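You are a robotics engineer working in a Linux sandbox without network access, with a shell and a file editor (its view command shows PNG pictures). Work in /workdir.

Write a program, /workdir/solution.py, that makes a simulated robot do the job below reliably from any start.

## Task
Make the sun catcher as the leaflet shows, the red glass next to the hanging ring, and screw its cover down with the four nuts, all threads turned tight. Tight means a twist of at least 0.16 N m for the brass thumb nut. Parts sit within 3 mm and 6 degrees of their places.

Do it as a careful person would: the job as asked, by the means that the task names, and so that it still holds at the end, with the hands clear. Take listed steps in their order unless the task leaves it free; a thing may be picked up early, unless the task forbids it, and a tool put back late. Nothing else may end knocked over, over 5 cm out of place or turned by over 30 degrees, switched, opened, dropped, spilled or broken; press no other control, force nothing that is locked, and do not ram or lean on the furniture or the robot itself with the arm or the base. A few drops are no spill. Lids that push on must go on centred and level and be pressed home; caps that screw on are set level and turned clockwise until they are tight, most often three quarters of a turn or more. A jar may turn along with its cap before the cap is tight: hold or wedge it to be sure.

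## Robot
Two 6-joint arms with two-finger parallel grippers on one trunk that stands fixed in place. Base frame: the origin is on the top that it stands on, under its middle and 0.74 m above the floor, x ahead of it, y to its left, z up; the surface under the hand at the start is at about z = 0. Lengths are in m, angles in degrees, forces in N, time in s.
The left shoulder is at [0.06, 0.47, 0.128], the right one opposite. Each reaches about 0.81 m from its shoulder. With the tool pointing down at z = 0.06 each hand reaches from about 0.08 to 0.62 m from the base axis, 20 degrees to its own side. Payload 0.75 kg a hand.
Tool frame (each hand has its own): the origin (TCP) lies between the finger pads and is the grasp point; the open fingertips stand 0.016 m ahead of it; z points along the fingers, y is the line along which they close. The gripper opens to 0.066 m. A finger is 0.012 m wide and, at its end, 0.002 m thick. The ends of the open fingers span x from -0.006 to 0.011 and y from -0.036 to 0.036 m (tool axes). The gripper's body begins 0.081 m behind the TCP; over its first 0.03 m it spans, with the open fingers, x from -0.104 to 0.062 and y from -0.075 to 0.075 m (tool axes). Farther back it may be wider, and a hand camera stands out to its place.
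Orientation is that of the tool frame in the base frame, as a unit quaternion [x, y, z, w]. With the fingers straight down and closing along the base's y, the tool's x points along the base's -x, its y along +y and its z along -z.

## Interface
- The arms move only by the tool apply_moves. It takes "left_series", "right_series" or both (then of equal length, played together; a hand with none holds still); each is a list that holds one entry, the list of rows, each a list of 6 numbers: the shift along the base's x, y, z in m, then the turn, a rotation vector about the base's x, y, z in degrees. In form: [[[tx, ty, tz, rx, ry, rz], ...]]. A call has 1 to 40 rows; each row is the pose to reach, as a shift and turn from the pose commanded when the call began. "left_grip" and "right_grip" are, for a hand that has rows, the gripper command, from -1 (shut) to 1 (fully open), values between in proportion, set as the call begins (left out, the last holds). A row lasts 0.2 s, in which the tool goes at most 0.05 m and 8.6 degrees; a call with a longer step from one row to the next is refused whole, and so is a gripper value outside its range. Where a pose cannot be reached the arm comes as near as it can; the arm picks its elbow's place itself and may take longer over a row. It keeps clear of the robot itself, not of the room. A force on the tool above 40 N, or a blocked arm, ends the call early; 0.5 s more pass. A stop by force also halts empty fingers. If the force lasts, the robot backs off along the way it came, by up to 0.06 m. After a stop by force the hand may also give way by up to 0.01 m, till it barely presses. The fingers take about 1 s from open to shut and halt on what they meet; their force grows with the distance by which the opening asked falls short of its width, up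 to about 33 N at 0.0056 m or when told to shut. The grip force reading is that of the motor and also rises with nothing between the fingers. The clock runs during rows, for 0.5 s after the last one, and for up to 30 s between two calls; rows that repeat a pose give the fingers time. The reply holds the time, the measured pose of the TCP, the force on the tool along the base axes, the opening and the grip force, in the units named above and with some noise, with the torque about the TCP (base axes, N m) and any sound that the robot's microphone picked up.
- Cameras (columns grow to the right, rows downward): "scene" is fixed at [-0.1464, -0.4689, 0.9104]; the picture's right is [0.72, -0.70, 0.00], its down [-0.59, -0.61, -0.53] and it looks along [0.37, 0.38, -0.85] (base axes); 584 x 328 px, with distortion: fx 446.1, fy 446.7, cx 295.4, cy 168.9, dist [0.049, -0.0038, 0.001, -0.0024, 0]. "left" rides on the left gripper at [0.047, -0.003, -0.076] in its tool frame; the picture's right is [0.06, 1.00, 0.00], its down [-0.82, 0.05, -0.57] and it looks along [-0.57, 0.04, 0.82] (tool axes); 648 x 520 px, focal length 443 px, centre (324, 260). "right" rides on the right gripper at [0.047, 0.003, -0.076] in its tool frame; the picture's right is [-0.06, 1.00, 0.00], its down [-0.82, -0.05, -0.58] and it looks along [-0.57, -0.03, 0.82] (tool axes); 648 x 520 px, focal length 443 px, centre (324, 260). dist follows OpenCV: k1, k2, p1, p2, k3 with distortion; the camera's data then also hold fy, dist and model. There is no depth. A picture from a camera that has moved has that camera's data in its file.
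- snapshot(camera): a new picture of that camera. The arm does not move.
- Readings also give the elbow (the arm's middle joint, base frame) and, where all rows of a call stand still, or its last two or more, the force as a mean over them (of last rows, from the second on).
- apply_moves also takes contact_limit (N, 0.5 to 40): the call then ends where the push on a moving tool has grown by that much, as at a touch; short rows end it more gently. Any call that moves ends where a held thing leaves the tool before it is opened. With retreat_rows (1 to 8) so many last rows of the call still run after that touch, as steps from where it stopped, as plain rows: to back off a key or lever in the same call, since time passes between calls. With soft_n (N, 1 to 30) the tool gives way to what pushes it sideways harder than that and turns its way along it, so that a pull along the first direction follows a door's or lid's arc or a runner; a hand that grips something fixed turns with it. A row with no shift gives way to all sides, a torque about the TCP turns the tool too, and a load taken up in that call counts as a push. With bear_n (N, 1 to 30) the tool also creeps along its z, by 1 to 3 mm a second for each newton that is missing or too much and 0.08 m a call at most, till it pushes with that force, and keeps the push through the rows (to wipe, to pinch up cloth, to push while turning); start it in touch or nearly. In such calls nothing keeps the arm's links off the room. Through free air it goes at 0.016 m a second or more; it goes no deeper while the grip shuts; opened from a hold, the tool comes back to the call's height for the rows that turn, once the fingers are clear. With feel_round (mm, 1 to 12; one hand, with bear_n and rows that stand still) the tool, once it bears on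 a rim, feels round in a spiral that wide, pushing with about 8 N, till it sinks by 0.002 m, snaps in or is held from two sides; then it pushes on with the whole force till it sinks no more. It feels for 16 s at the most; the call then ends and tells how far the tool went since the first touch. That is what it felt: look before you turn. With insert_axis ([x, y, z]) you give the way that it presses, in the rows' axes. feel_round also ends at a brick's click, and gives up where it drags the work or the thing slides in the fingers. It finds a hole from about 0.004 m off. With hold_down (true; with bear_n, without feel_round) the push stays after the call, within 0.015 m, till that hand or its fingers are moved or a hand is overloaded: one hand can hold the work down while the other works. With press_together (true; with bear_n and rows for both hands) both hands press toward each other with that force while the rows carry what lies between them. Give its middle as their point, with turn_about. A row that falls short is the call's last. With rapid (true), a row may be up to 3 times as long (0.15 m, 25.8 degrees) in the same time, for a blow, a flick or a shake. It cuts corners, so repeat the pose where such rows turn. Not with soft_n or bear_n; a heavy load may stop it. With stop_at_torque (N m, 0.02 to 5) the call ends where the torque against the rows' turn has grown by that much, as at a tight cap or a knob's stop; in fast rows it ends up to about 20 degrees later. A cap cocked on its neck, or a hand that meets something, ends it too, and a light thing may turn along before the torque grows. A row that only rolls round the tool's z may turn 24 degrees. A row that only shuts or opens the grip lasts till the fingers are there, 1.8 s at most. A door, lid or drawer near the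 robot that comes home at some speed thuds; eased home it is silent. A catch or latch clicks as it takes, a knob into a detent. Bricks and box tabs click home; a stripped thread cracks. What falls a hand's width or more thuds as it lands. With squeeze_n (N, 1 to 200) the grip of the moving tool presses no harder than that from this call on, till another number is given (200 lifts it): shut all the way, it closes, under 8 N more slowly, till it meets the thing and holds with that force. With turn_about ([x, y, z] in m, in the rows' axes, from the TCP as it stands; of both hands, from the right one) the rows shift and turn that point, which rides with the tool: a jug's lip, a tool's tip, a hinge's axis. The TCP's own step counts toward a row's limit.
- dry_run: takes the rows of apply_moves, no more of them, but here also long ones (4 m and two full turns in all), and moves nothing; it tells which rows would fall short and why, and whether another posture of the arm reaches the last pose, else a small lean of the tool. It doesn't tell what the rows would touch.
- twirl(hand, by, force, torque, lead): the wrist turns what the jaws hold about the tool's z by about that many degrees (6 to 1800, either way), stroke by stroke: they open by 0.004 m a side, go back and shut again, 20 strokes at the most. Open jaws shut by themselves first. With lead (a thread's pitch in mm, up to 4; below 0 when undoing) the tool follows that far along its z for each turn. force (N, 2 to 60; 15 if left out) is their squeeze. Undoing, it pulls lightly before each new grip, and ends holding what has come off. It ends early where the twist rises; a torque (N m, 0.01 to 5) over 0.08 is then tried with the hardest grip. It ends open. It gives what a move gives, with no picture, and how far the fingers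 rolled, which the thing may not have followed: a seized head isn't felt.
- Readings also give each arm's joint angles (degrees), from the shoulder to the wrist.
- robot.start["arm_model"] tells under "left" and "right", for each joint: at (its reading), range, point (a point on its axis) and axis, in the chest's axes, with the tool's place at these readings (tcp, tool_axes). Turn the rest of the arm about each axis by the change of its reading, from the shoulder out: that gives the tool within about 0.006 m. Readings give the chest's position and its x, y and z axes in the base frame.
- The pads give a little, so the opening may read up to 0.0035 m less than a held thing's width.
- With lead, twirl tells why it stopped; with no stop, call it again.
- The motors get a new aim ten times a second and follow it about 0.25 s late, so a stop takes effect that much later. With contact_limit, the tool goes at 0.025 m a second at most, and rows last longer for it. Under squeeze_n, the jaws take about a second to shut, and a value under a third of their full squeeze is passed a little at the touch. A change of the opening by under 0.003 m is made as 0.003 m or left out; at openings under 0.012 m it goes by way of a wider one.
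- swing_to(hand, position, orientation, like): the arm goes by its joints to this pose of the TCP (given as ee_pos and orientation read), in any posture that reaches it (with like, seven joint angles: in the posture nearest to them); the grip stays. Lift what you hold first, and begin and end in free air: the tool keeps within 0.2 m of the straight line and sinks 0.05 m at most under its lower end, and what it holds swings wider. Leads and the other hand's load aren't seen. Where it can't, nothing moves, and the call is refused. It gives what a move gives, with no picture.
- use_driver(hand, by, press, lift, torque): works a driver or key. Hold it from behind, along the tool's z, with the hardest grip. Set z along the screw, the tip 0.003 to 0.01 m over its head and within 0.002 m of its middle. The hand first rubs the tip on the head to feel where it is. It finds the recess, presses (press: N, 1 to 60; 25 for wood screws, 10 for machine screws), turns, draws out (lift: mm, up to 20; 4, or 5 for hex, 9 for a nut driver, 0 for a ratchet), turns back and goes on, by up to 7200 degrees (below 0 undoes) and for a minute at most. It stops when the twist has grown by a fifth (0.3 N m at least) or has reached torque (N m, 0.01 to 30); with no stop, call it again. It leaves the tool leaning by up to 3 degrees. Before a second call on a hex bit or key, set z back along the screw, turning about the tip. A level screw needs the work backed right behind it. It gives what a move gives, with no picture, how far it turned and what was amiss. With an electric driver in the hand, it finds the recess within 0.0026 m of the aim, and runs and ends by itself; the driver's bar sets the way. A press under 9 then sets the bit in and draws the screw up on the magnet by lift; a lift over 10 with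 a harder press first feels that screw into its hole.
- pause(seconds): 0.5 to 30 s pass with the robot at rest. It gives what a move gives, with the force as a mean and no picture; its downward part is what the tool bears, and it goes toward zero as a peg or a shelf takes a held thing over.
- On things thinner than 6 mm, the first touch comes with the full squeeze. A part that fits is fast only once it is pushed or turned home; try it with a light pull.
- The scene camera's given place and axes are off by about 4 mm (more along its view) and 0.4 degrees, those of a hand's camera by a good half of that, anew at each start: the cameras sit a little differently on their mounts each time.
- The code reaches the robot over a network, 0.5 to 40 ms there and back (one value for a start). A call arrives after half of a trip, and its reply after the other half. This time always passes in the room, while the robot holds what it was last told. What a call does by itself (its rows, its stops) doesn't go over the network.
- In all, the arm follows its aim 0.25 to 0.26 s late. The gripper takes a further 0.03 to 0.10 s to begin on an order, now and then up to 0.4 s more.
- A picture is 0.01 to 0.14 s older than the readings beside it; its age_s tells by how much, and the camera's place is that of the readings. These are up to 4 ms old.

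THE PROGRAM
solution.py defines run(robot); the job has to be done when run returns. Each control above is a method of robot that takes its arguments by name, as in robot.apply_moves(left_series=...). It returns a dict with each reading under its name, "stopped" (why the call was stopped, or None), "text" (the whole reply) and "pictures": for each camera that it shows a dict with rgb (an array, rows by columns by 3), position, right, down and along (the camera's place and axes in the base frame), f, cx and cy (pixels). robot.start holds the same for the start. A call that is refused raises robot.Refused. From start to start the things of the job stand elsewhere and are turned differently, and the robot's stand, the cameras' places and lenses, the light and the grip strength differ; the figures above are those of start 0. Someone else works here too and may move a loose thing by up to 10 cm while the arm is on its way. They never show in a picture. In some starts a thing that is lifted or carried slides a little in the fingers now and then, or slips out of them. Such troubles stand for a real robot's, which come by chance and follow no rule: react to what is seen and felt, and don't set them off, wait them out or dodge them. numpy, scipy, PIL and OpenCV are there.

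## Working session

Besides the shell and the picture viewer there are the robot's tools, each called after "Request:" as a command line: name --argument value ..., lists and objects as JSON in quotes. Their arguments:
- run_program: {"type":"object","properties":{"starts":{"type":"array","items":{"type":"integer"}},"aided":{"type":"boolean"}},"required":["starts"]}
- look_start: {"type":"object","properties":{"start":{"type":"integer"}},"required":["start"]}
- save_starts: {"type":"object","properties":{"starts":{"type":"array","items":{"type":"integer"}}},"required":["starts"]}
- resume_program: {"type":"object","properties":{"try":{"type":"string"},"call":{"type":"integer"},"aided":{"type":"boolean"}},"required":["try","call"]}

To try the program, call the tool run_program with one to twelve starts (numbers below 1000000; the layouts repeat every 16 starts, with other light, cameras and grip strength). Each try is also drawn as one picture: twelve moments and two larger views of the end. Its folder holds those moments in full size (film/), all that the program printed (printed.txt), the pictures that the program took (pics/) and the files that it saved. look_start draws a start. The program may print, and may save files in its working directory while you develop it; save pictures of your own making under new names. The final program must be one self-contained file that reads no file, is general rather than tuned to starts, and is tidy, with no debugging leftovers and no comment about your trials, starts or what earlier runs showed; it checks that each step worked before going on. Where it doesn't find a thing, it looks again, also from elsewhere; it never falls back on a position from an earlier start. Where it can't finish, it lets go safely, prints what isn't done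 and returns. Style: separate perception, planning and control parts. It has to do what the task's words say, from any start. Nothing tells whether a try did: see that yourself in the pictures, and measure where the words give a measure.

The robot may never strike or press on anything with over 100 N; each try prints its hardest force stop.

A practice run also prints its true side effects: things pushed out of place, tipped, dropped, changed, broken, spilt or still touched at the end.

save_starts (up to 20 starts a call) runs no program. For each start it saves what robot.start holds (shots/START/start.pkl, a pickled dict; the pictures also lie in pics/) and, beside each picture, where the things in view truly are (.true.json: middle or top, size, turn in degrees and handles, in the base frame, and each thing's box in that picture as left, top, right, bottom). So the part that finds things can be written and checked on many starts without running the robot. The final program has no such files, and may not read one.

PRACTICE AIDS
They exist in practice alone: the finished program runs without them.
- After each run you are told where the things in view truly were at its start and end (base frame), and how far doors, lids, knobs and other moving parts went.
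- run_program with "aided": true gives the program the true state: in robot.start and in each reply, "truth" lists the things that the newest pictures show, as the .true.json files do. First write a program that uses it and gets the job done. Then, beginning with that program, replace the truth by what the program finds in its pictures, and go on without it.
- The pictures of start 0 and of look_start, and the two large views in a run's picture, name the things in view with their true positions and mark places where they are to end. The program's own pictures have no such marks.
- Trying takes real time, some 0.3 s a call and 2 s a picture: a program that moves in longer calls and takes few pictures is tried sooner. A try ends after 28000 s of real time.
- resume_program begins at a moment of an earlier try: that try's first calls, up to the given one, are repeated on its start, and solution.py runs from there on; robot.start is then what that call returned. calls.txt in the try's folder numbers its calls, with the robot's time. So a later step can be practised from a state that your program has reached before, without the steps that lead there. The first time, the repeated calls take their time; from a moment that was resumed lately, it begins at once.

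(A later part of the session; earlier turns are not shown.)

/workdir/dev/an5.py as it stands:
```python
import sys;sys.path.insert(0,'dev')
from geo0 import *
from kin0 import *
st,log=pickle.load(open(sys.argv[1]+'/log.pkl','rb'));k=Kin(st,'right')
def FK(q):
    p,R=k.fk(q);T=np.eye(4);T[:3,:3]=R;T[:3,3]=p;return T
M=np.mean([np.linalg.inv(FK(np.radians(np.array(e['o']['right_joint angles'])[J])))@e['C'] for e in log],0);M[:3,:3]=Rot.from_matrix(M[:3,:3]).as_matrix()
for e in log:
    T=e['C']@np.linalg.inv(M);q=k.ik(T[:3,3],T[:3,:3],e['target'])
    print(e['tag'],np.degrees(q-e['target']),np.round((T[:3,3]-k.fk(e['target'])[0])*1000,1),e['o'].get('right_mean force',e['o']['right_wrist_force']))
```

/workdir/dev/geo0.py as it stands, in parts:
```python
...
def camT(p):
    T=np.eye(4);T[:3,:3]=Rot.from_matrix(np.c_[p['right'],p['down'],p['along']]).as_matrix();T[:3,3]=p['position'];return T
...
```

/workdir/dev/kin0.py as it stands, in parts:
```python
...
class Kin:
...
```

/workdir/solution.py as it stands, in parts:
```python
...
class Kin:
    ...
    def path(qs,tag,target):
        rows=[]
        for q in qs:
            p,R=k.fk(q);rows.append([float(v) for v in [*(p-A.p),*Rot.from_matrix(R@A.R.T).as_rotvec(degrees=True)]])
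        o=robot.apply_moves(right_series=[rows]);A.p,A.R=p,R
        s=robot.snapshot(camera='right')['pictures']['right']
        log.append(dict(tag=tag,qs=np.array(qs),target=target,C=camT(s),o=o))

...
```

```bash
cd /workdir; python3 dev/an5.py $(ls -d runs/*_start0 | tail -1) | sed 's/  */ /g'
```

```text
dith [-0.09 0.72 0.79 -0.04 -0.02 -0.11] [ -0.5 -3.1 -10.7] [1.7, 1.3, 1.2]
pause [-0.08 0.71 0.84 -0.02 -0.22 -0.1 ] [ -0.5 -2.7 -10.9] [3.48, 6.38, 2.75]
pause [-0.08 0.69 0.91 -0.02 -0.24 -0.09] [ -0.6 -2.8 -11.1] [3.47, 5.98, 2.54]
pause [-0.07 0.71 0.91 -0.02 -0.23 -0.1 ] [ -0.6 -2.8 -11.2] [2.98, 5.56, 2.3]
pause [-0.07 0.71 0.93 -0.02 -0.23 -0.09] [ -0.7 -2.8 -11.3] [2.77, 4.9, 2.38]
zero [-0.07 0.7 0.97 -0.02 -0.25 -0.1 ] [ -0.7 -3. -11.4] [2.5, 5.0, 2.22]
zero [-0.06 0.67 1.03 -0.03 -0.26 -0.09] [ -0.8 -3.1 -11.5] [2.54, 4.1, 1.72]
zero [-0.06 0.68 1.03 -0.03 -0.27 -0.09] [ -0.8 -3.1 -11.6] [2.53, 3.98, 1.91]
zero [-0.06 0.69 1.04 -0.03 -0.27 -0.09] [ -0.8 -3.1 -11.7] [2.37, 3.67, 1.53]
zero [-0.05 0.69 1.05 -0.04 -0.26 -0.08] [ -0.9 -3.1 -11.7] [2.49, 3.39, 1.55]
zero [-0.05 0.69 1.05 -0.04 -0.27 -0.08] [ -0.9 -3.1 -11.8] [2.2, 3.19, 1.71]
zero [-0.05 0.7 1.04 -0.04 -0.25 -0.08] [ -0.9 -3.1 -11.8] [1.94, 3.35, 1.49]
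zero [-0.06 0.68 1.09 -0.04 -0.28 -0.09] [ -0.9 -3.3 -11.9] [2.14, 3.04, 1.39]
zero [-0.05 0.68 1.12 -0.03 -0.29 -0.08] [ -1. -3.3 -12.1] [1.67, 2.62, 1.25]
zero [-0.05 0.68 1.11 -0.04 -0.28 -0.08] [ -1. -3.3 -12. ] [1.52, 2.4, 1.42]
zero5 [-0.03 0.72 1.06 -0.02 -0.26 -0.07] [ -1.2 -3.1 -12.2] [1.41, 2.31, 0.95]
zero5 [-0.03 0.74 1.06 -0.02 -0.26 -0.08] [ -1.2 -3.1 -12.3] [1.2, 2.27, 1.24]
zero5 [-0.02 0.73 1.09 -0.02 -0.27 -0.07] [ -1.3 -3.1 -12.4] [1.3, 2.1, 0.98]
zero5 [-0.02 0.74 1.08 -0.02 -0.26 -0.07] [ -1.3 -3.1 -12.4] [1.13, 1.84, 0.57]
zero5 [-0.02 0.74 1.09 -0.02 -0.27 -0.07] [ -1.3 -3.1 -12.5] [0.98, 1.53, 0.73]
zero5 [-0.01 0.74 1.1 -0.02 -0.26 -0.06] [ -1.4 -3.1 -12.5] [0.67, 1.39, 0.5]
tiny [-0.02 0.73 1.11 -0.02 -0.24 -0.07] [ -1.4 -3.3 -12.5] [0.0, -1.9, -0.8]
tiny [-0.01 0.72 1.13 -0.04 -0.07 -0.09] [ -1.7 -3.8 -12.4] [-4.8, -9.3, -2.4]
tiny [-0.01 0.72 1.03 -0.04 -0.05 -0.09] [ -1.6 -3.6 -12. ] [-6.0, -13.2, -2.8]
tiny [-0.02 0.75 0.99 -0.04 -0.06 -0.09] [ -1.4 -3.4 -12. ] [-5.8, -11.3, -2.6]
tiny [-0.01 0.76 0.94 -0.04 -0.04 -0.09] [ -1.4 -3.3 -11.9] [-5.7, -11.1, -2.7]
tiny [-0.04 0.74 1.01 -0.02 -0.16 -0.09] [ -1.2 -3.2 -12. ] [-1.4, -2.5, 0.4]
tiny [-0.05 0.74 0.99 -0.02 -0.16 -0.1 ] [ -1.1 -3.2 -12. ] [-3.6, -4.6, -0.4]
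tiny [-0.04 0.75 0.92 -0.02 -0.12 -0.1 ] [ -1.1 -3.1 -11.7] [-6.8, -14.0, -2.7]
tiny [-0.03 0.77 0.89 -0.02 -0.11 -0.1 ] [ -1.1 -3. -11.7] [-4.0, -8.6, -2.0]
tiny [-0.04 0.76 0.9 -0.02 -0.12 -0.1 ] [ -1.1 -3. -11.7] [-2.8, -5.7, -1.0]
small [-0.04 0.76 0.9 -0.02 -0.13 -0.1 ] [ -1.1 -3. -11.7] [-4.5, -9.4, -1.5]
small [-0.04 0.77 0.88 -0.02 -0.06 -0.1 ] [ -1.1 -3.1 -11.6] [-3.3, -6.5, -2.0]
small [-0.03 0.79 0.84 -0.02 -0.05 -0.1 ] [ -1.1 -3. -11.6] [-3.8, -7.5, -0.9]
small [-0.03 0.81 0.7 -0.04 0.07 -0.1 ] [ -1. -2.9 -11.1] [-7.4, -12.8, -2.1]
small [-0.03 0.81 0.67 -0.04 0.1 -0.09] [ -1. -2.9 -11. ] [-4.1, -7.7, 0.0]
small [-0.03 0.81 0.68 -0.05 0.09 -0.09] [ -1. -2.9 -11. ] [-2.6, -4.5, -0.7]
small [-0.03 0.84 0.62 -0.05 0.06 -0.1 ] [ -0.8 -2.7 -10.9] [-1.9, -6.4, -0.1]
small [-0.03 0.81 0.69 -0.04 -0.03 -0.09] [ -0.8 -2.6 -11. ] [-4.6, -7.2, -0.5]
small [-0.04 0.89 0.61 -0.04 -0.07 -0.11] [ -0.6 -2.2 -11.3] [-4.9, -9.5, -2.3]
small [-0.02 0.9 0.54 -0.04 0.13 -0.07] [ -1. -2.5 -11.1] [-5.9, -11.3, -2.8]
small5 [-0.02 0.96 0.3 -0.05 0.26 -0.09] [ -0.7 -2.1 -10.3] [-3.39, -7.3, -0.45]
small5 [-0.02 0.95 0.31 -0.05 0.24 -0.09] [ -0.7 -2.1 -10.3] [-4.12, -7.95, -1.45]
small5 [-0. 0.96 0.31 -0.05 0.24 -0.08] [ -0.8 -2. -10.4] [-0.83, -2.36, 0.06]
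small5 [-0.01 0.97 0.29 -0.05 0.24 -0.08] [ -0.7 -2. -10.4] [-2.78, -5.22, -0.87]
small5 [-0.01 0.98 0.29 -0.05 0.24 -0.08] [ -0.7 -2. -10.5] [0.69, 1.56, 1.77]
small5 [-0.01 0.98 0.29 -0.05 0.24 -0.08] [ -0.7 -2.1 -10.5] [-2.5, -4.47, -0.61]
small5 [-0.01 0.99 0.3 -0.05 0.23 -0.08] [ -0.7 -2.1 -10.6] [1.35, 2.31, 1.31]
small5 [-0.02 0.99 0.33 -0.05 0.14 -0.08] [ -0.6 -1.9 -10.8] [2.36, 5.03, 1.96]
small5 [-0. 0.98 0.36 -0.02 0.15 -0.07] [ -0.8 -1.9 -10.9] [0.42, 0.48, 0.72]
small5 [-0. 0.99 0.36 -0.02 0.14 -0.07] [ -0.9 -1.9 -11. ] [1.83, 3.75, 1.93]
roll [-0.02 1.01 0.44 -0.04 -0.18 0.65] [ -0.3 -1.3 -11.6] [4.6, 7.6, 2.6]
roll [-0.02 1.01 0.45 -0.03 -0.03 -0.55] [ -0.6 -1.8 -11.6] [0.0, -0.5, 0.6]
roll [ 0.01 1.02 0.64 -0.03 -0.3 0.67] [ -0.7 -1.5 -12.7] [3.0, 4.6, 1.2]
roll [-0.02 0.98 1.02 -0.03 -0.6 -0.44] [ -0.7 -1.9 -14.3] [4.5, 10.1, 2.2]
roll [-0.01 0.97 1.01 -0.05 -0.57 0.81] [ -0.7 -1.9 -14.2] [5.8, 10.1, 2.1]
roll [ 0. 0.97 1.05 -0.03 -0.54 -0.62] [ -1. -2.1 -14.4] [0.1, 0.6, -0.3]
roll [-0. 0.96 1.05 -0.04 -0.51 0.44] [ -1. -2.2 -14.2] [1.5, 2.7, 0.0]
roll [-0.02 0.92 1.1 -0.04 -0.53 -0.82] [ -0.9 -2.4 -14.2] [0.2, 2.0, 0.3]
roll [-0. 0.98 0.97 -0.04 -0.2 0.57] [ -1.3 -2.9 -14. ] [-2.9, -5.2, -2.5]
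roll [-0.01 0.96 1.04 -0.03 -0.04 -0.67] [ -1.7 -3.7 -14.2] [-3.5, -5.4, -2.0]
pitch [-0.01 0.95 1.01 -0.02 0.65 -0.58] [ -2.7 -5.7 -13.9] [-2.8, -5.3, -2.9]
pitch [-0.03 0.97 0.99 -0.05 -0.91 -0.17] [ 0.1 -0.9 -14.1] [-3.0, -5.0, -1.7]
pitch [-0.03 0.95 0.75 -0.05 1.05 -0.14] [ -2.7 -6.2 -12.5] [-6.3, -11.5, -4.0]
pitch [-0.04 0.95 0.49 -0.06 -0.46 -0.18] [ 0.3 -0.7 -11.3] [-6.6, -12.6, -2.2]
pitch [-0.03 0.95 0.47 -0.06 0.93 -0.16] [ -1.9 -4.9 -11.1] [-2.1, -3.5, -1.7]
pitch [-0.04 0.98 0.44 -0.06 -0.76 -0.17] [ 0.9 0.4 -11.3] [2.7, 4.2, 2.5]
pitch [-0.02 1.04 0.45 -0.04 0.73 -0.15] [ -1.8 -4.1 -11.8] [3.6, 4.5, 0.0]
pitch [-0.02 0.97 0.65 -0.07 -0.81 -0.14] [ 0.4 -0.1 -12.3] [0.7, 0.0, 0.1]
pitch [-0. 0.92 0.95 -0.06 0.21 -0.14] [ -1.9 -4.2 -13.4] [4.5, 7.9, 1.9]
pitch [-0. 0.92 0.98 -0.07 -1.12 -0.13] [ 0.2 -0.1 -13.6] [-0.4, 0.5, 0.5]
j4 [-0.02 0.93 0.95 0.55 -0.36 -0.14] [ -2.7 -1.5 -13.5] [-1.8, -4.6, -2.2]
j4 [-0. 0.98 0.88 -0.82 -0.35 -0.13] [ 1.5 -3.4 -13.6] [-2.7, -3.4, -1.5]
j4 [ 0.01 1.01 0.79 0.66 -0.07 -0.12] [ -3.5 -1.6 -13.3] [-1.5, -2.7, -0.6]
j4 [-0.01 0.97 0.85 -0.7 -0.16 -0.14] [ 1. -3.7 -13.3] [0.8, 2.0, 1.2]
j4 [-0.01 0.99 0.8 0.62 -0.11 -0.13] [ -3.1 -1.6 -13.2] [3.3, 6.0, 1.7]
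j4 [-0.03 0.95 1.04 -0.74 -0.4 -0.15] [ 1.2 -3.8 -14.1] [1.7, 4.4, 0.3]
j4 [-0.02 1.01 0.94 0.66 -0.38 -0.16] [ -3. -1.3 -14.2] [0.2, -0.9, -0.3]
j4 [-0.01 0.92 1.11 -0.71 -0.5 -0.16] [ 1. -3.6 -14.2] [3.6, 7.2, 1.6]
j4 [-0. 0.96 1.02 0.71 -0.45 -0.09] [ -3.3 -1.1 -14.1] [3.3, 6.6, 0.6]
j4 [-0.01 0.93 1.07 -0.67 -0.41 -0.11] [ 0.9 -3.6 -14.1] [2.3, 3.7, 0.0]
big [ 2.03 1.04 0.93 -0.32 -0.44 0.07] [-16.8 5.7 -14.4] [3.8, 7.7, 1.9]
bigp [ 2.05 1.03 0.96 -0.32 -0.45 0.09] [-17. 5.7 -14.4] [3.77, 7.61, 1.21]
big [-2.06 0.82 1.19 -0.2 -0.37 0.07] [ 15.6 -12.3 -13.8] [-0.6, -4.0, -1.4]
bigp [-2.05 0.81 1.19 -0.2 -0.37 0.07] [ 15.6 -12.2 -13.7] [-1.29, -2.22, -1.25]
big [ 2.02 1.02 0.94 -0.22 -0.18 0.04] [-17.4 5. -14.2] [-1.8, -1.3, -1.5]
bigp [ 2.02 1.01 0.93 -0.21 -0.17 0.05] [-17.4 5. -14.1] [-0.71, -1.06, -1.1]
big [-2.27 0.82 1.01 -0.12 0.13 0.01] [ 16.6 -14. -12.7] [-3.0, -5.8, -2.7]
bigp [-2.27 0.82 0.97 -0.13 0.17 0. ] [ 16.6 -14. -12.5] [-4.44, -7.84, -2.79]
big [ 1.8 1.03 0.75 -0.21 0.18 -0.03] [-15.9 3.7 -13.3] [-0.7, -0.5, -1.8]
bigp [ 1.81 1.04 0.7 -0.2 0.26 -0.02] [-16. 3.6 -13.2] [-1.94, -3.33, -1.79]
big [-2.34 0.8 0.45 0.02 0.5 -0.24] [ 17.2 -13.3 -9.7] [-4.0, -9.5, -2.0]
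bigp [-2.35 0.81 0.42 0.01 0.51 -0.25] [ 17.3 -13.3 -9.6] [-3.77, -6.72, -0.95]
big [ 2.07 0.96 0.38 -0. 0.15 -0.22] [-18. 6.4 -10.8] [2.9, 7.4, 2.8]
bigp [ 2.07 0.96 0.43 -0. 0.1 -0.21] [-18. 6.4 -11.1] [3.12, 6.91, 2.82]
big [-2. 0.84 1.15 0.02 -0.46 -0.2 ] [ 14.8 -11.2 -13.7] [6.8, 9.0, 1.3]
bigp [-2. 0.85 1.15 0.02 -0.46 -0.2 ] [ 14.8 -11.2 -13.8] [5.34, 10.07, 2.08]
```

```bash
cd /workdir; python3 - <<'E'
import cv2,numpy as np
P='runs/003_start0/pics/'
def crop(f,x,y,w,h,s):
    return cv2.resize(cv2.imread(P+f)[y:y+h,x:x+w],None,fx=s,fy=s,interpolation=cv2.INTER_CUBIC)
a=np.hstack([crop('031_right.png',235,110,200,180,3),crop('033_right.png',230,125,200,180,3),crop('025_left.png',205,95,150,135,4)])
b=np.hstack([crop('009_left.png',435,390,100,90,6),crop('007_left.png',180,430,150,135,4),crop('014_left.png',440,10,100,90,6)])
cv2.imwrite('dev/a.png',np.vstack([a,b]))
E
```

```text
Traceback (most recent call last):
  File "<stdin>", line 6, in <module>
ValueError: all the input array dimensions except for the concatenation axis must match exactly, but along dimension 0, the array at index 0 has size 540 and the array at index 1 has size 360
```

View /workdir/dev/a.png

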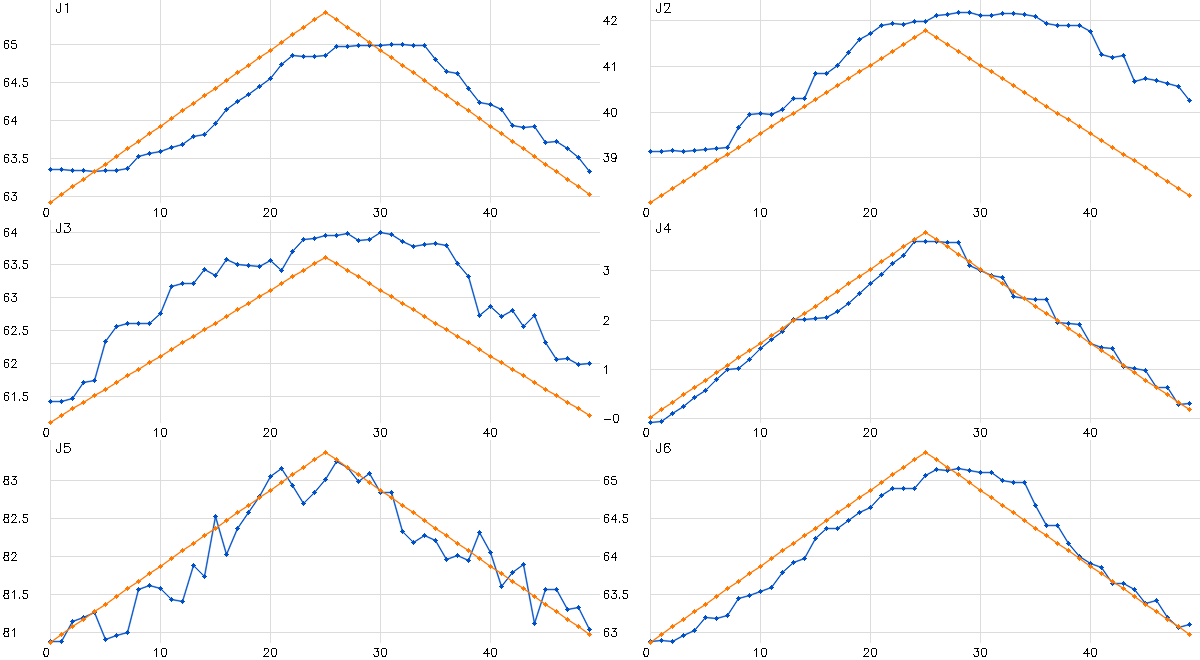

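```bash
cd /workdir; python3 - <<'E'
import cv2,numpy as np
P='runs/003_start0/pics/'
def crop(f,x,y,w,h,s):
    return cv2.resize(cv2.imread(P+f)[y:y+h,x:x+w],(500,450),interpolation=cv2.INTER_CUBIC)
a=np.hstack([crop('031_right.png',235,110,200,180,3),crop('033_right.png',230,125,200,180,3),crop('025_left.png',205,95,150,135,4)])
b=np.hstack([crop('009_left.png',435,385,100,90,6),crop('007_left.png',170,385,150,135,4),crop('014_left.png',440,10,100,90,6)])
cv2.imwrite('dev/a.png',np.vstack([a,b]))
E
```

```text
(no output)
```

View /workdir/dev/a.png

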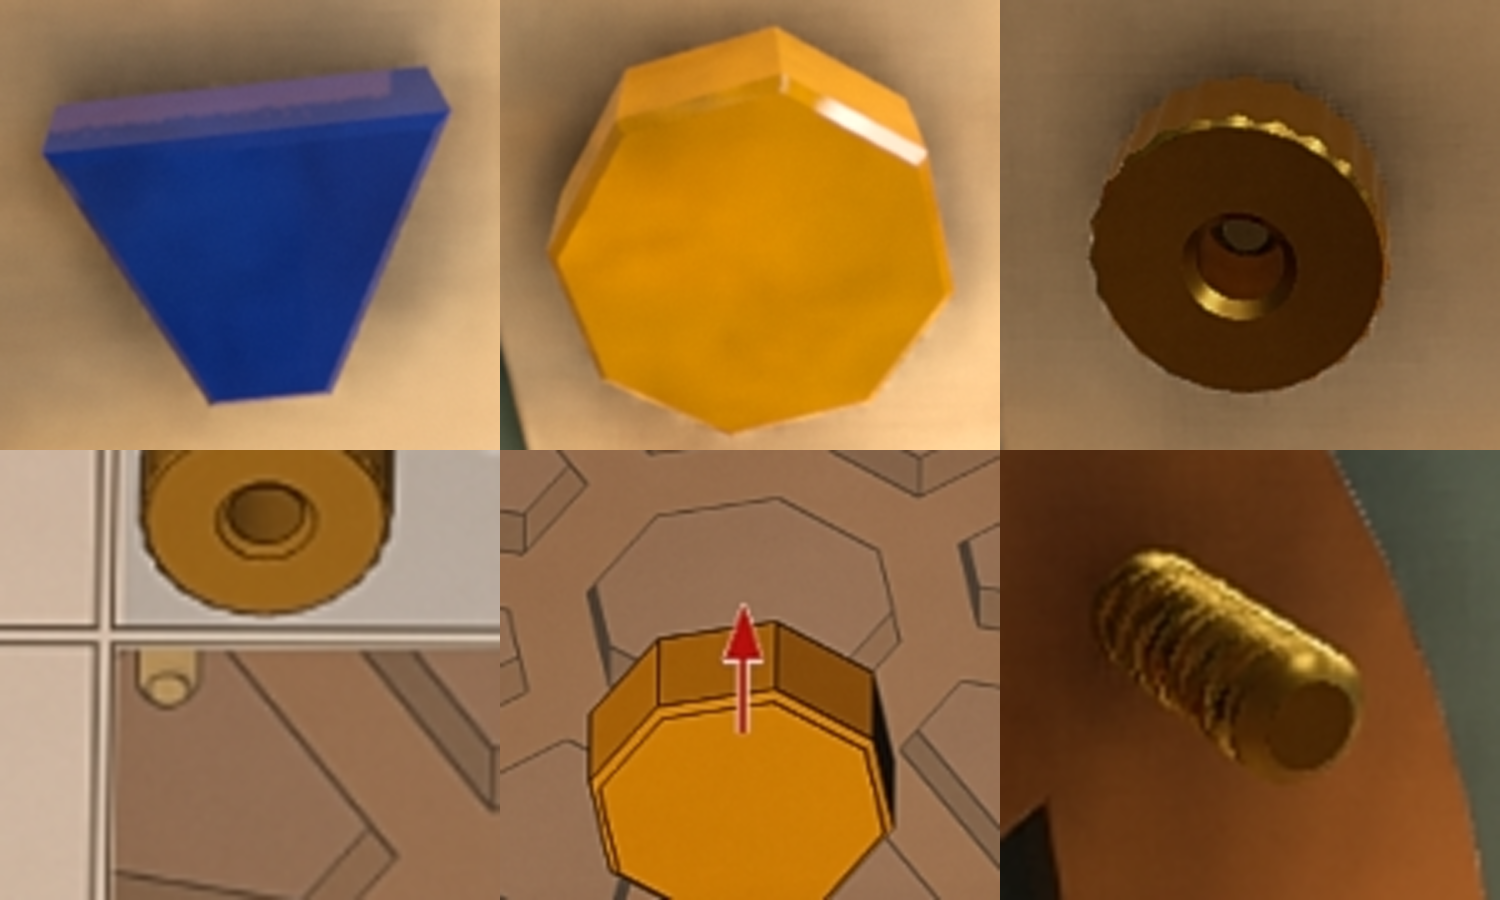

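```bash
cd /workdir; mkdir -p src
cat > src/10_geometry.py <<'E'
# ======================================================================
# Geometry
# ======================================================================

UP = np.array([0.0, 0.0, 1.0])


def unit(v):
    return np.asarray(v, float) / np.linalg.norm(v, axis=-1, keepdims=True)


def rotation(vector):
    return cv2.Rodrigues(np.asarray(vector, float))[0]


def rotation_vector(matrix):
    return Rotation.from_matrix(matrix[:3, :3]).as_rotvec()


def pose(position=(0.0, 0.0, 0.0), turn=(0.0, 0.0, 0.0)):
    """A 4 x 4 pose from a position and a rotation (matrix or vector)."""
    turn = np.asarray(turn, float)
    result = np.eye(4)
    result[:3, :3] = turn if turn.ndim == 2 else rotation(turn)
    result[:3, 3] = position
    return result


def level_pose(position, yaw):
    return pose(position, (0.0, 0.0, yaw))


def inverse(t):
    return pose(-t[:3, :3].T @ t[:3, 3], t[:3, :3].T)


def apply(t, points):
    return np.asarray(points) @ t[:3, :3].T + t[:3, 3]


def shifted(t, shift):
    return pose(t[:3, 3] + shift, t[:3, :3])


def nudged(t, step):
    """The pose shifted by step[:3] and turned about its own origin by step[3:]."""
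    return pose(t[:3, 3] + step[:3], rotation(step[3:]) @ t[:3, :3])


def difference(target, start):
    """The step for which nudged(start, step) is target."""
    return np.r_[target[:3, 3] - start[:3, 3], rotation_vector(target[:3, :3] @ start[:3, :3].T)]


def yaw_of(t):
    return np.arctan2(t[1, 0] - t[0, 1], t[0, 0] + t[1, 1])


def tilt_of(t):
    return np.arccos(np.clip(t[2, 2], -1.0, 1.0))


def wrap(angle, period=2 * np.pi):
    return (angle + period / 2) % period - period / 2


def heading(angle):
    return np.array([np.cos(angle), np.sin(angle), 0.0])


def flat_distance(a, b):
    return float(np.hypot(a[0] - b[0], a[1] - b[1]))


def circle(radius, count, z=0.0, phase=0.0):
    angles = phase + np.arange(count) * 2 * np.pi / count
    return np.c_[radius * np.cos(angles), radius * np.sin(angles), np.full(count, z)]


def hand_pose(position, yaw, pitch=0.0):
    """Fingers down, the camera looking toward yaw; a pitch above 0 steepens its view."""
    down = np.diag([-1.0, 1.0, -1.0])
    return pose(position, rotation((0, 0, yaw)) @ rotation((0, pitch, 0)) @ down)


class Kinematics:
    """The nominal chain of one arm."""

    JOINTS = [0, 1, 3, 4, 5, 6]
    MARGIN = np.radians([6.0, 4.0, 7.0, 6.0, 4.0, 6.0])

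    def __init__(self, start, side):
        model, chest = start["arm_model"][side], np.array(start["chest position"])
        self.home = np.radians(model["at"])[self.JOINTS]
        self.points = np.array(model["point"])[self.JOINTS] + chest
        self.axes = unit(np.array(model["axis"])[self.JOINTS])
        self.limits = np.radians(model["range"])[self.JOINTS]
        tool_axes = Rotation.from_matrix(np.array(model["tool_axes"]).T).as_matrix()
        self.tool = pose(np.array(model["tcp"]) + chest, tool_axes)
        self.shoulder = self.points[1]

    def chain(self, q):
        """The tool's pose, and each joint's axis and a point on it."""
        turn, shift = np.eye(3), np.zeros(3)
        axes, points = np.empty((6, 3)), np.empty((6, 3))
        for i, angle in enumerate(q - self.home):
            axes[i], points[i] = turn @ self.axes[i], turn @ self.points[i] + shift
            turn = turn @ rotation(self.axes[i] * angle)
            shift = points[i] - turn @ self.points[i]
        return pose(shift, turn) @ self.tool, axes, points

    def forward(self, q):
        return self.chain(q)[0]

    def jacobian(self, q):
        tool, axes, points = self.chain(q)
        return tool, np.vstack([np.cross(axes, tool[:3, 3] - points).T, axes.T])

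    def levers(self, q):
        """How far out the wrist hangs from the shoulder and from the elbow."""
        _, axes, points = self.chain(q)
        result = np.zeros(6)
        for i in (1, 2):
            result[i] = np.cross(points[4] - points[i], -UP) @ axes[i]
        return result

    def solve(self, target, seed):
        """The joints near seed that give target, or None. Limits are not checked."""
        q = np.array(seed, float)
        for _ in range(60):
            tool, jacobian = self.jacobian(q)
            error = difference(target, tool)
            if np.abs(error).max() < 2e-6:
                return q
            step = np.linalg.solve(jacobian.T @ jacobian + 1e-6 * np.eye(6), jacobian.T @ error)
            q += step * min(1.0, 0.4 / np.abs(step).max())
        return None

    def seed(self, target):
        """A rough elbow-up posture for a downward target."""
        q = self.home.copy()
        now, wanted = self.tool[:3, 3] - self.shoulder, target[:3, 3] - self.shoulder
        swing = wrap(np.arctan2(wanted[1], wanted[0]) - np.arctan2(now[1], now[0]))
        q[0] += swing * np.sign(self.axes[0, 2])
        roll = wrap(rotation_vector(target[:3, :3] @ self.forward(q)[:3, :3].T)[2])
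        q[5] = wrap(q[5] + roll * np.sign(self.axes[5, 2]))
        return q

    def allowed(self, q):
        return bool(np.all((q > self.limits[:, 0] + self.MARGIN) & (q < self.limits[:, 1] - self.MARGIN)))
E
cat > dev/an6.py <<'E'
import sys;sys.path.insert(0,'dev')
from geo0 import *
from kin0 import *
st,l4=pickle.load(open('runs/004_start0/log.pkl','rb'))
for side in('left','right'):
    A=[];b=[];k=Kin(st,side);A2=[];b2=[]
    for e in l4:
        if e['side']!=side:continue
        if e['kind']=='move': o=e['o']
        else:
            C=camT(e['o']['pictures'][side]);R=Rot.from_quat(o[side+'_orientation']).as_matrix()
            A.append(np.c_[R,np.eye(3)]);b.append(C[:3,3]-o[side+'_ee_pos'])
    A=np.vstack(A);b=np.concatenate(b);x=np.linalg.lstsq(np.vstack([A,np.c_[np.zeros((3,3)),np.eye(3)*.1]]),np.r_[b,0,0,0],rcond=None)[0]
    print(side,x*1000,(A@x-b).std()*1000)
    T=np.eye(4);T[:3,:3]=k.R0;T[:3,3]=k.p0;print((np.linalg.inv(T)@camT(st['pictures'][side]))[:3]*1000)
for s in range(6):
    d=pickle.load(open(f'shots/{s}/start.pkl','rb'));k=Kin(d,'left');T=np.eye(4);T[:3,:3]=k.R0;T[:3,3]=k.p0
    print(s,d['chest position'],(np.array(d['left_ee_pos'])-k.p0)*1000,(np.linalg.inv(T)@camT(d['pictures']['left']))[:3,3]*1000)
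E
python3 dev/an6.py
```

```text
left [ 46.98  -2.81 -75.78   0.81   0.49  -0.03] 0.13890596272720904
[[  60.52 -816.7  -573.88   45.87]
 [ 998.17   49.72   34.51   -2.17]
 [   0.35 -574.91  818.22  -76.01]]
right [ 47.04   2.76 -75.5   -0.08   0.59  -0.14] 0.16661425726855358
[[ -59.08 -816.66 -574.09   46.86]
 [ 998.25  -48.09  -34.32    3.63]
 [   0.42 -575.11  818.07  -75.87]]
0 [-0.0002, -0.0001, 0.1278] [0.2 0.  0.3] [ 45.87  -2.17 -76.01]
1 [0.0001, 0.0, 0.1279] [-0.1  0.1  0.2] [ 46.32  -3.81 -75.85]
2 [-0.0001, 0.0002, 0.1281] [ 0.2 -0.2 -0.1] [ 45.85  -3.32 -75.62]
3 [0.0001, -0.0, 0.128] [-0.2  0.1  0.1] [ 47.79  -3.18 -75.84]
4 [0.0001, -0.0, 0.1281] [-0.3  0.2 -0.1] [ 46.13  -2.63 -75.63]
5 [-0.0001, -0.0, 0.128] [ 0.1 -0.3  0. ] [ 46.59  -3.75 -75.76]
```

```bash
cd /workdir; cat > dev/fing0.py <<'E'
import sys;sys.path.insert(0,'dev')
from geo0 import *
from kin0 import *
def line(P):
    vx,vy,x,y=cv2.fitLine(P.astype(np.float32),cv2.DIST_HUBER,0,.01,.01).ravel();return np.array([-vy,vx,vy*x-vx*y])
out={'left':[],'right':[]};ims=[]
for s in range(16):
    d=pickle.load(open(f'shots/{s}/start.pkl','rb'))
    for c in out:
        p=d['pictures'][c];k=Kin(d,c);T=np.eye(4);T[:3,:3]=k.R0;T[:3,3]=k.p0
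        M=np.linalg.inv(T)@camT(p);M[:3,3]=[.047,.0028*(1 if c=='right' else -1),-.0757]
        g=cv2.resize(p['rgb'].max(2),None,fx=3,fy=3,interpolation=cv2.INTER_CUBIC)
        m=cv2.morphologyEx((g<80).astype(np.uint8),cv2.MORPH_OPEN,np.ones((9,9)))
        cs=cv2.findContours(m,cv2.RETR_EXTERNAL,cv2.CHAIN_APPROX_NONE)[0];pts=[];L=[]
        for sg in(1,-1):
            C=max([q for q in cs if (q[:,0,0].mean()<972)==(sg==1)],key=cv2.contourArea)[:,0];C=(C+.5)/3-.5
            U=C[C[:,1]<260];c1=U[np.argmax(U[:,0]*sg-U[:,1])];c2=U[np.argmax(U[:,0]*sg)]
            a=line(C[(np.abs((C[:,0]-c1[0])*sg+55)<45)&(C[:,1]<c1[1]+50)&(C[:,1]<c1[1]+.6*np.abs(C[:,0]-c1[0])+5)])
            b=line(C[(C[:,1]>c1[1]+6)&(C[:,1]<c2[1]-6)&((C[:,0]-c1[0])*sg>-6)])
            e=line(C[(C[:,1]>c2[1]+8)&(C[:,1]<c2[1]+200)&((C[:,0]-c2[0])*sg>-.55*(C[:,1]-c2[1])-5)])
            X=lambda u,v:(lambda w:w[:2]/w[2])(np.cross(u,v))
            for uv in (X(a,b),X(b,e),X(a,np.array([1,0,-(X(a,b)[0]-sg*120)])),X(e,np.array([0,1,-(X(b,e)[1]+200)]))):
                pts.append(uv)
        out[c].append(pts)
    if s==15: MM=1
    for c in out: 
        p=d['pictures'][c]
for c in out:
    P=np.array(out[c]);k=Kin(d,c);T=np.eye(4);T[:3,:3]=k.R0;T[:3,3]=k.p0
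    M=np.linalg.inv(T)@camT(d['pictures'][c]);M[:3,3]=[.047,.0028*(1 if c=='right' else -1),-.0757]
    mu=np.median(P,0);print(c,mu.ravel(),'\n',P.std(0).ravel(),'\nsep',np.linalg.norm(P[:,0]-P[:,4],axis=1),np.linalg.norm(P[:,1]-P[:,5],axis=1))
    r=np.c_[(mu-[324,260])/443.1,np.ones(8)]@M[:3,:3].T
    for i,v in enumerate(r):
        print(' z=16',(M[:3,3]+v*(.016-M[2,3])/v[2])*1000,' y=33',(M[:3,3]+v*(.033*np.sign(v[1])-M[1,3])/v[1])*1000)
E
python3 dev/fing0.py
```

```text
Traceback (most recent call last):
  File "/workdir/dev/fing0.py", line 20, in <module>
    e=line(C[(C[:,1]>c2[1]+8)&(C[:,1]<c2[1]+200)&((C[:,0]-c2[0])*sg>-.55*(C[:,1]-c2[1])-5)])
  File "/workdir/dev/fing0.py", line 5, in line
    vx,vy,x,y=cv2.fitLine(P.astype(np.float32),cv2.DIST_HUBER,0,.01,.01).ravel();return np.array([-vy,vx,vy*x-vx*y])
              ~~~~~~~~~~~^^^^^^^^^^^^^^^^^^^^^^^^^^^^^^^^^^^^^^^^^^^^^^^
cv2.error: OpenCV(4.12.0) /io/opencv/modules/imgproc/src/linefit.cpp:50: error: (-215:Assertion failed) count > 0 in function 'fitLine2D_wods'
```

```bash
cd /workdir; df -h . | tail -1; cat > src/00_head.py <<'E'
"""Assemble the sun catcher: glass into the frame, cover over the studs, four nuts tight.

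The file has five parts: geometry, the shapes of the parts, perception, planning and
control. The job at the end strings them together in the leaflet's order.
"""

import itertools
from dataclasses import dataclass, field
from functools import cached_property

import cv2
import numpy as np
from scipy.optimize import least_squares
from scipy.spatial.transform import Rotation

MM = 0.001
DEG = np.pi / 180


class Trouble(Exception):
    """A step did not work out."""


E
cat > src/50_control.py <<'E'
# ======================================================================
# Control: moving one arm
# ======================================================================


class Slack:
    """Where the soft joints come to rest against their command, learnt while moving.

    A joint rests at command + bias + sag * lever - friction * (its last direction).
    """

    FRICTION = np.array([0.35, 0.75, 0.45, 0.15, 0.1, 0.3]) * DEG
    JITTER = np.array([0.12, 0.22, 0.35, 0.12, 0.25, 0.15]) * DEG

    def __init__(self):
        self.state = np.c_[np.zeros(6), np.zeros(6), self.FRICTION]
        self.covariance = np.array([np.diag([0.3 * DEG, 3.0 * DEG, 0.4 * f]) ** 2 for f in self.FRICTION])

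    @staticmethod
    def terms(levers, directions):
        return np.c_[np.ones(6), levers, -directions]

    def expected(self, levers, directions):
        return (self.state * self.terms(levers, directions)).sum(axis=1)

    def learn(self, levers, directions, rest):
        terms = self.terms(levers, directions)
        surprise = rest - self.expected(levers, directions)
        for j in np.flatnonzero(np.abs(directions) > 0.9):
            self.covariance[j, 0, 0] += (0.35 * self.JITTER[j]) ** 2
            spread = self.covariance[j] @ terms[j]
            gain = spread / (terms[j] @ spread + self.JITTER[j] ** 2)
            self.state[j] += gain * np.clip(surprise[j], -1.5 * DEG, 1.5 * DEG)
            self.covariance[j] -= np.outer(gain, spread)


class Arm:
    """One arm, addressed by the true pose of its tool."""

    MAX_ROWS = 40

    def __init__(self, robot, side):
        self.robot, self.side = robot, side
        self.kin = Kinematics(robot.start, side)
        self.model = Calibration(self.kin, robot.start["pictures"][side], side)
        self.slack = Slack()
        self.q = self.kin.home.copy()
        self.command = None
        self.read(robot.start)

    # ---- readings

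    def read(self, reply):
        self.reply = reply
        self.opening = reply[self.side + "_grip_width"]
        self.force = np.array(reply.get(self.side + "_mean force", reply[self.side + "_wrist_force"]))
        self.torque = np.array(reply[self.side + "_ft_torque"])
        q = np.radians(reply[self.side + "_joint angles"])[self.kin.JOINTS]
        tool = pose(reply[self.side + "_ee_pos"], Rotation.from_quat(reply[self.side + "_orientation"]).as_matrix())
        rough, jacobian = self.kin.jacobian(q)
        weights = 1 / np.array([0.1 * MM] * 3 + [0.06 * DEG] * 3)
        rows = np.vstack([jacobian * weights[:, None], np.eye(6) / (0.06 * DEG)])
        wanted = np.r_[difference(tool, rough) * weights, np.zeros(6)]
        self.q = q + np.linalg.lstsq(rows, wanted, rcond=None)[0]
        return reply

    @property
    def tool(self):
        return self.model.tool(self.q)

    def look(self):
        picture = self.robot.snapshot(camera=self.side)["pictures"][self.side]
        self.q = self.model.joints_of_picture(picture, self.q)
        return View(picture, self.model, self.q.copy(), self.opening)

    # ---- free motion

    def sync(self):
        """Make the commanded pose known again. Only in free air."""
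        aim = self.q - self.slack.expected(self.kin.levers(self.q), np.zeros(6))
        tool = self.kin.forward(aim)
        like = np.zeros(7)
        like[self.kin.JOINTS] = np.degrees(aim)
        self.read(self.robot.swing_to(hand=self.side, position=tool[:3, 3].tolist(), like=like.tolist(),
                                      orientation=Rotation.from_matrix(tool[:3, :3]).as_quat().tolist()))
        self.command = tool

    def between(self, first, last, share):
        """Round the shoulder and about the wrist by the joints, else in a straight line."""
        middle = first + share * (last - first)
        ends = [self.kin.forward(np.r_[middle[0], q[1:5], middle[5]]) for q in (first, last)]
        q = self.kin.solve(nudged(ends[0], share * difference(ends[1], ends[0])), middle)
        return middle if q is None else q

    def trace(self, postures, step):
        """Joint rows through the postures, at most step apart and easing out at the end."""
        rows, first = [], self.q
        for last in postures:
            probe = [self.kin.forward(self.between(first, last, s)) for s in np.linspace(0, 1, 5)]
            steps = np.array([difference(b, a) for a, b in itertools.pairwise(probe)])
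            count = int(np.ceil(4 * max(np.linalg.norm(steps[:, :3], axis=1).max() / step,
                                        np.linalg.norm(steps[:, 3:], axis=1).max() / (6.5 * DEG), 0.01)))
            shares = list(np.arange(1, count + 1) / count)
            if count > 2 and last is postures[-1]:
                shares.insert(-1, 1 - 0.25 / count)
            rows += [self.between(first, last, s) for s in shares]
            first = last
        return rows

    def aims(self, rows):
        """Commands that bring the joints to these rows, and the joints' last directions."""
        commands, directions, reached = [], np.zeros(6), self.q.copy()
        for q in rows:
            travel = q - reached
            moving = np.abs(travel) > 0.06 * DEG
            directions = np.where(moving, np.sign(travel), directions)
            reached = np.where(moving, q, reached)
            commands.append(self.kin.forward(q - self.slack.expected(self.kin.levers(q), directions)))
        return commands, directions

    def send(self, commands, **options):
        """Play commanded poses; the command is unknown afterward if the call ended early."""
        spaced, last = [], self.command
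        for command in commands:
            step = difference(command, last)
            count = int(max(np.linalg.norm(step[:3]) / 0.048, np.linalg.norm(step[3:]) / (8.4 * DEG))) + 1
            spaced += [nudged(last, step * (i + 1) / count) for i in range(count)]
            last = command
        while spaced:
            count = min(len(spaced), self.MAX_ROWS)
            while np.abs(np.diff([difference(c, self.command)[3:] for c in spaced[:count]], axis=0)).max(initial=0) > 1:
                count -= 1
            steps = np.array([difference(c, self.command) for c in spaced[:count]])
            self.call(np.c_[steps[:, :3], np.degrees(steps[:, 3:])], **options)
            if self.reply["stopped"] or "out of reach" in self.reply["text"]:
                self.command = None
                return False
            self.command, spaced = spaced[count - 1], spaced[count:]
        return True

    def call(self, rows, opening=None, **options):
        options[self.side + "_series"] = [np.asarray(rows, float).tolist()]
        if opening is not None:
            options[self.side + "_grip"] = float(np.clip(2 * opening / FULL_OPENING - 1, -1, 1))
        return self.read(self.robot.apply_moves(**options))

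    def follow(self, postures, step=0.03, free=True, **options):
        """Move through joint postures. free says that nothing is touched on the way."""
        if self.command is None:
            self.sync()
        rows = self.trace(postures, step)
        commands, directions = self.aims(rows)
        if not self.send(commands, **options):
            raise Trouble(f"the {self.side} arm was stopped: {self.reply['stopped'] or 'out of reach'}")
        if free:
            commanded = self.kin.solve(self.command, self.q)
            self.slack.learn(self.kin.levers(self.q), directions, self.q - commanded)

    def move(self, *targets, **options):
        """Move the tool through true poses."""
        postures, q = [], self.q
        for target in targets:
            q = self.model.posture(target, q)
            if q is None:
                raise Trouble(f"the {self.side} arm cannot reach {np.round(target[:3, 3], 3)}")
            postures.append(q)
        self.follow(postures, **options)

    def settle(self, target, tolerance, tries=4, **options):
        """Move to target until each tool axis is within its tolerance."""
        for _ in range(tries):
            self.move(target, **options)
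            if np.all(np.abs(apply(inverse(target), self.tool[:3, 3])) < tolerance):
                return True
        return False

    def grip(self, opening, **options):
        self.call(np.zeros((2, 6)), opening=opening, **options)
        return self.opening
E
cat > src/20_shapes.py <<'E'
FULL_OPENING = 0.066
E
cat > src/30_perception.py <<'E'
def picture_pose(picture):
    axes = np.c_[picture["right"], picture["down"], picture["along"]]
    return pose(picture["position"], Rotation.from_matrix(axes).as_matrix())


class Calibration:
    MOUNTS = {"left": (0.047, -0.0028, -0.0757), "right": (0.047, 0.0028, -0.0757)}

    def __init__(self, kin, picture, side):
        self.kin = kin
        camera = picture_pose(picture)
        self.mount = pose(self.MOUNTS[side], (inverse(kin.tool) @ camera)[:3, :3])
        self.bias = camera[:3, 3] - (kin.tool @ self.mount)[:3, 3]
        self.values = np.zeros(14)

    def errors(self, q, values=None):
        values = self.values if values is None else values
        return values[:6] + np.r_[0, values[6:8], 0, 0, 0] * self.kin.levers(q)

    def tool(self, q, values=None):
        return self.kin.forward(q + self.errors(q, values))

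    def lens(self, values=None):
        values = self.values if values is None else values
        return nudged(self.mount, values[8:14])

    def joints_of_picture(self, picture, seed):
        q = self.kin.solve(shifted(picture_pose(picture), -self.bias) @ inverse(self.mount), seed)
        return seed if q is None else q

    def posture(self, target, near):
        close = np.abs(difference(target, self.kin.forward(near))) < [0.08] * 3 + [0.6] * 3
        q = self.kin.solve(target, near if close.all() else self.kin.seed(target))
        if q is None:
            return None
        q[5] = wrap(q[5])
        q -= self.errors(q - self.errors(q))
        return q if self.kin.allowed(q) else None


class View:
    def __init__(self, picture, model, q, opening):
        self.rgb=picture['rgb']
E
cat > dev/harness.py <<'E'


# ---------------- dev harness
import pickle as _pk, time as _tm, os as _os, traceback as _tb
np.set_printoptions(linewidth=200, suppress=True, precision=2)
LOG = []
class Logged:
    def __init__(s, robot):
        s._r = robot; s.start = robot.start; s.Refused = robot.Refused; s.n = 0; s.npic = 0
    def __getattr__(s, name):
        def f(**kw):
            o = getattr(s._r, name)(**kw)
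            s.n += 1
            c = {k: v for k, v in o.items() if k != 'pictures'}
            c['pictures'] = {k: {a: b for a, b in p.items() if a != 'rgb'} for k, p in o.get('pictures', {}).items()}
            for k in c['pictures']:
                fs = sorted((x for x in _os.listdir('pics') if x.endswith(k + '.png')), key=lambda x: int(x.split('_')[0]))
                c['pictures'][k]['file'] = fs[-1] if fs else None
                o['pictures'][k]['file'] = c['pictures'][k]['file']
            LOG.append(dict(kind='call', name=name, args=kw, reply=c, n=s.n))
            return o
        return f
def note(kind, **kw): LOG.append(dict(kind=kind, **kw))
def extra(o): return [l for l in o['text'].split('\n') if not l.startswith(('left_', 'right_', 'chest', 'clock')) and 'joints allow' not in l]
_look = Arm.look
def _look2(self):
    v = _look(self)
    v.file = LOG[-1]['reply']['pictures'][self.side]['file']
    note('view', side=self.side, picture=LOG[-1]['reply']['pictures'][self.side], q=self.q.copy(), opening=self.opening, values=self.model.values.copy(), truth=LOG[-1]['reply'].get('truth'), tag=getattr(self, 'tag', ''))
    return v
Arm.look = _look2
_learn = Slack.learn
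def _learn2(self, levers, directions, rest):
    note('slack', id=id(self), levers=levers, directions=directions, rest=rest, expected=self.expected(levers, directions)); _learn(self, levers, directions, rest)
Slack.learn = _learn2
_plain_run = globals().get('run')
def run(robot):
    r = Logged(robot)
    try:
        (globals().get('experiment') or _plain_run)(r)
    except Exception:
        _tb.print_exc()
    finally:
        _pk.dump((robot.start, LOG), open('log.pkl', 'wb'))
E
cat > dev/build.py <<'E'
import sys,glob
s='\n\n'.join(open(f).read().rstrip('\n')+'\n' for f in sorted(glob.glob('/workdir/src/*.py')))
open('/workdir/dev/lib.py','w').write(s)
if len(sys.argv)>1:
    s+=open('/workdir/dev/harness.py').read()
    for f in sys.argv[1:]:
        if f!='-': s+='\n'+open(f).read()
compile(s,'solution.py','exec')
open('/workdir/solution.py','w').write(s)
E
cat > dev/x_data.py <<'E'
def experiment(robot):
    L=Arm(robot,'left');R=Arm(robot,'right')
    truth={}
    def see(a,tag):
        a.tag=tag;a.look()
        for t in LOG[-1]['truth']: truth[(t['name'],tuple(t['centre']))]=t
    def go(a,p,yaw,pitch,tag,**kw):
        try:
            T=hand_pose(p,yaw*DEG,pitch*DEG);a.move(T,**kw)
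            print(a.side[0],tag,np.round(p,2),'err',difference(a.tool,T)*[1e3,1e3,1e3,57,57,57]) if tag=='cal' else 0
            see(a,tag);return True
        except Trouble as e:
            print('TROUBLE',tag,np.round(p,3),yaw,e,extra(a.reply));return False
    go(L,[.22,.30,.22],-30,10,'survey')
    for a,sg in((R,-1),(L,1)):
        for p,yaw,pitch in(((.34,.33,.22),0,15),((.22,.33,.22),-10,20),((.15,.26,.22),-100,15),((.17,.18,.2),-130,10),((.22,.18,.22),-30,15),((.33,.15,.22),0,10),((.24,.1,.22),-60,10)):
            go(a,[p[0],p[1]*sg,p[2]],yaw*sg,pitch,'survey')
        F=[t for k,t in truth.items() if 'frame' in k[0]][0]['centre']
        az=np.degrees(np.arctan2(F[1]-.47*sg,F[0]-.06))
        for dy,z,back,pitch in((0,.17,.03,10),(-70,.10,.01,0),(70,.10,.01,0),(0,.09,.0,0),(0,.10,.2,-25),(0,.22,.12,0),(130*sg,.12,.02,10)):
            yaw=az+dy
            go(a,np.r_[F[:2],z]-back*heading(yaw*DEG),yaw,pitch,'cal')
        things=[t for k,t in truth.items() if ('nut' in k[0] or 'cover' in k[0] if sg>0 else 'glass ' in k[0] and 'board' not in k[0])]
        for t in things:
            c=t['centre'];az=np.degrees(np.arctan2(c[1]-.47*sg,c[0]-.06))
            for dy,z in((0,.10),(60*sg,.085)) if c[0]>.4 else ((-40,.10),(40,.085)):
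                if c[0]>.4: dy+=-az+ (-60*sg if dy else 0)*0+ (0 if not dy else 0)
                yaw=az+dy
                p=np.r_[c[:2],z]-(.035 if c[0]>.4 else .015)*heading(yaw*DEG)
                go(a,p,yaw,0,'close')
        go(a,[.25,.3*sg,.2],0,0,'park')
E
python3 dev/build.py dev/x_data.py
```

```text
/dev/vda        252G  1.7G   80G   3% /
```

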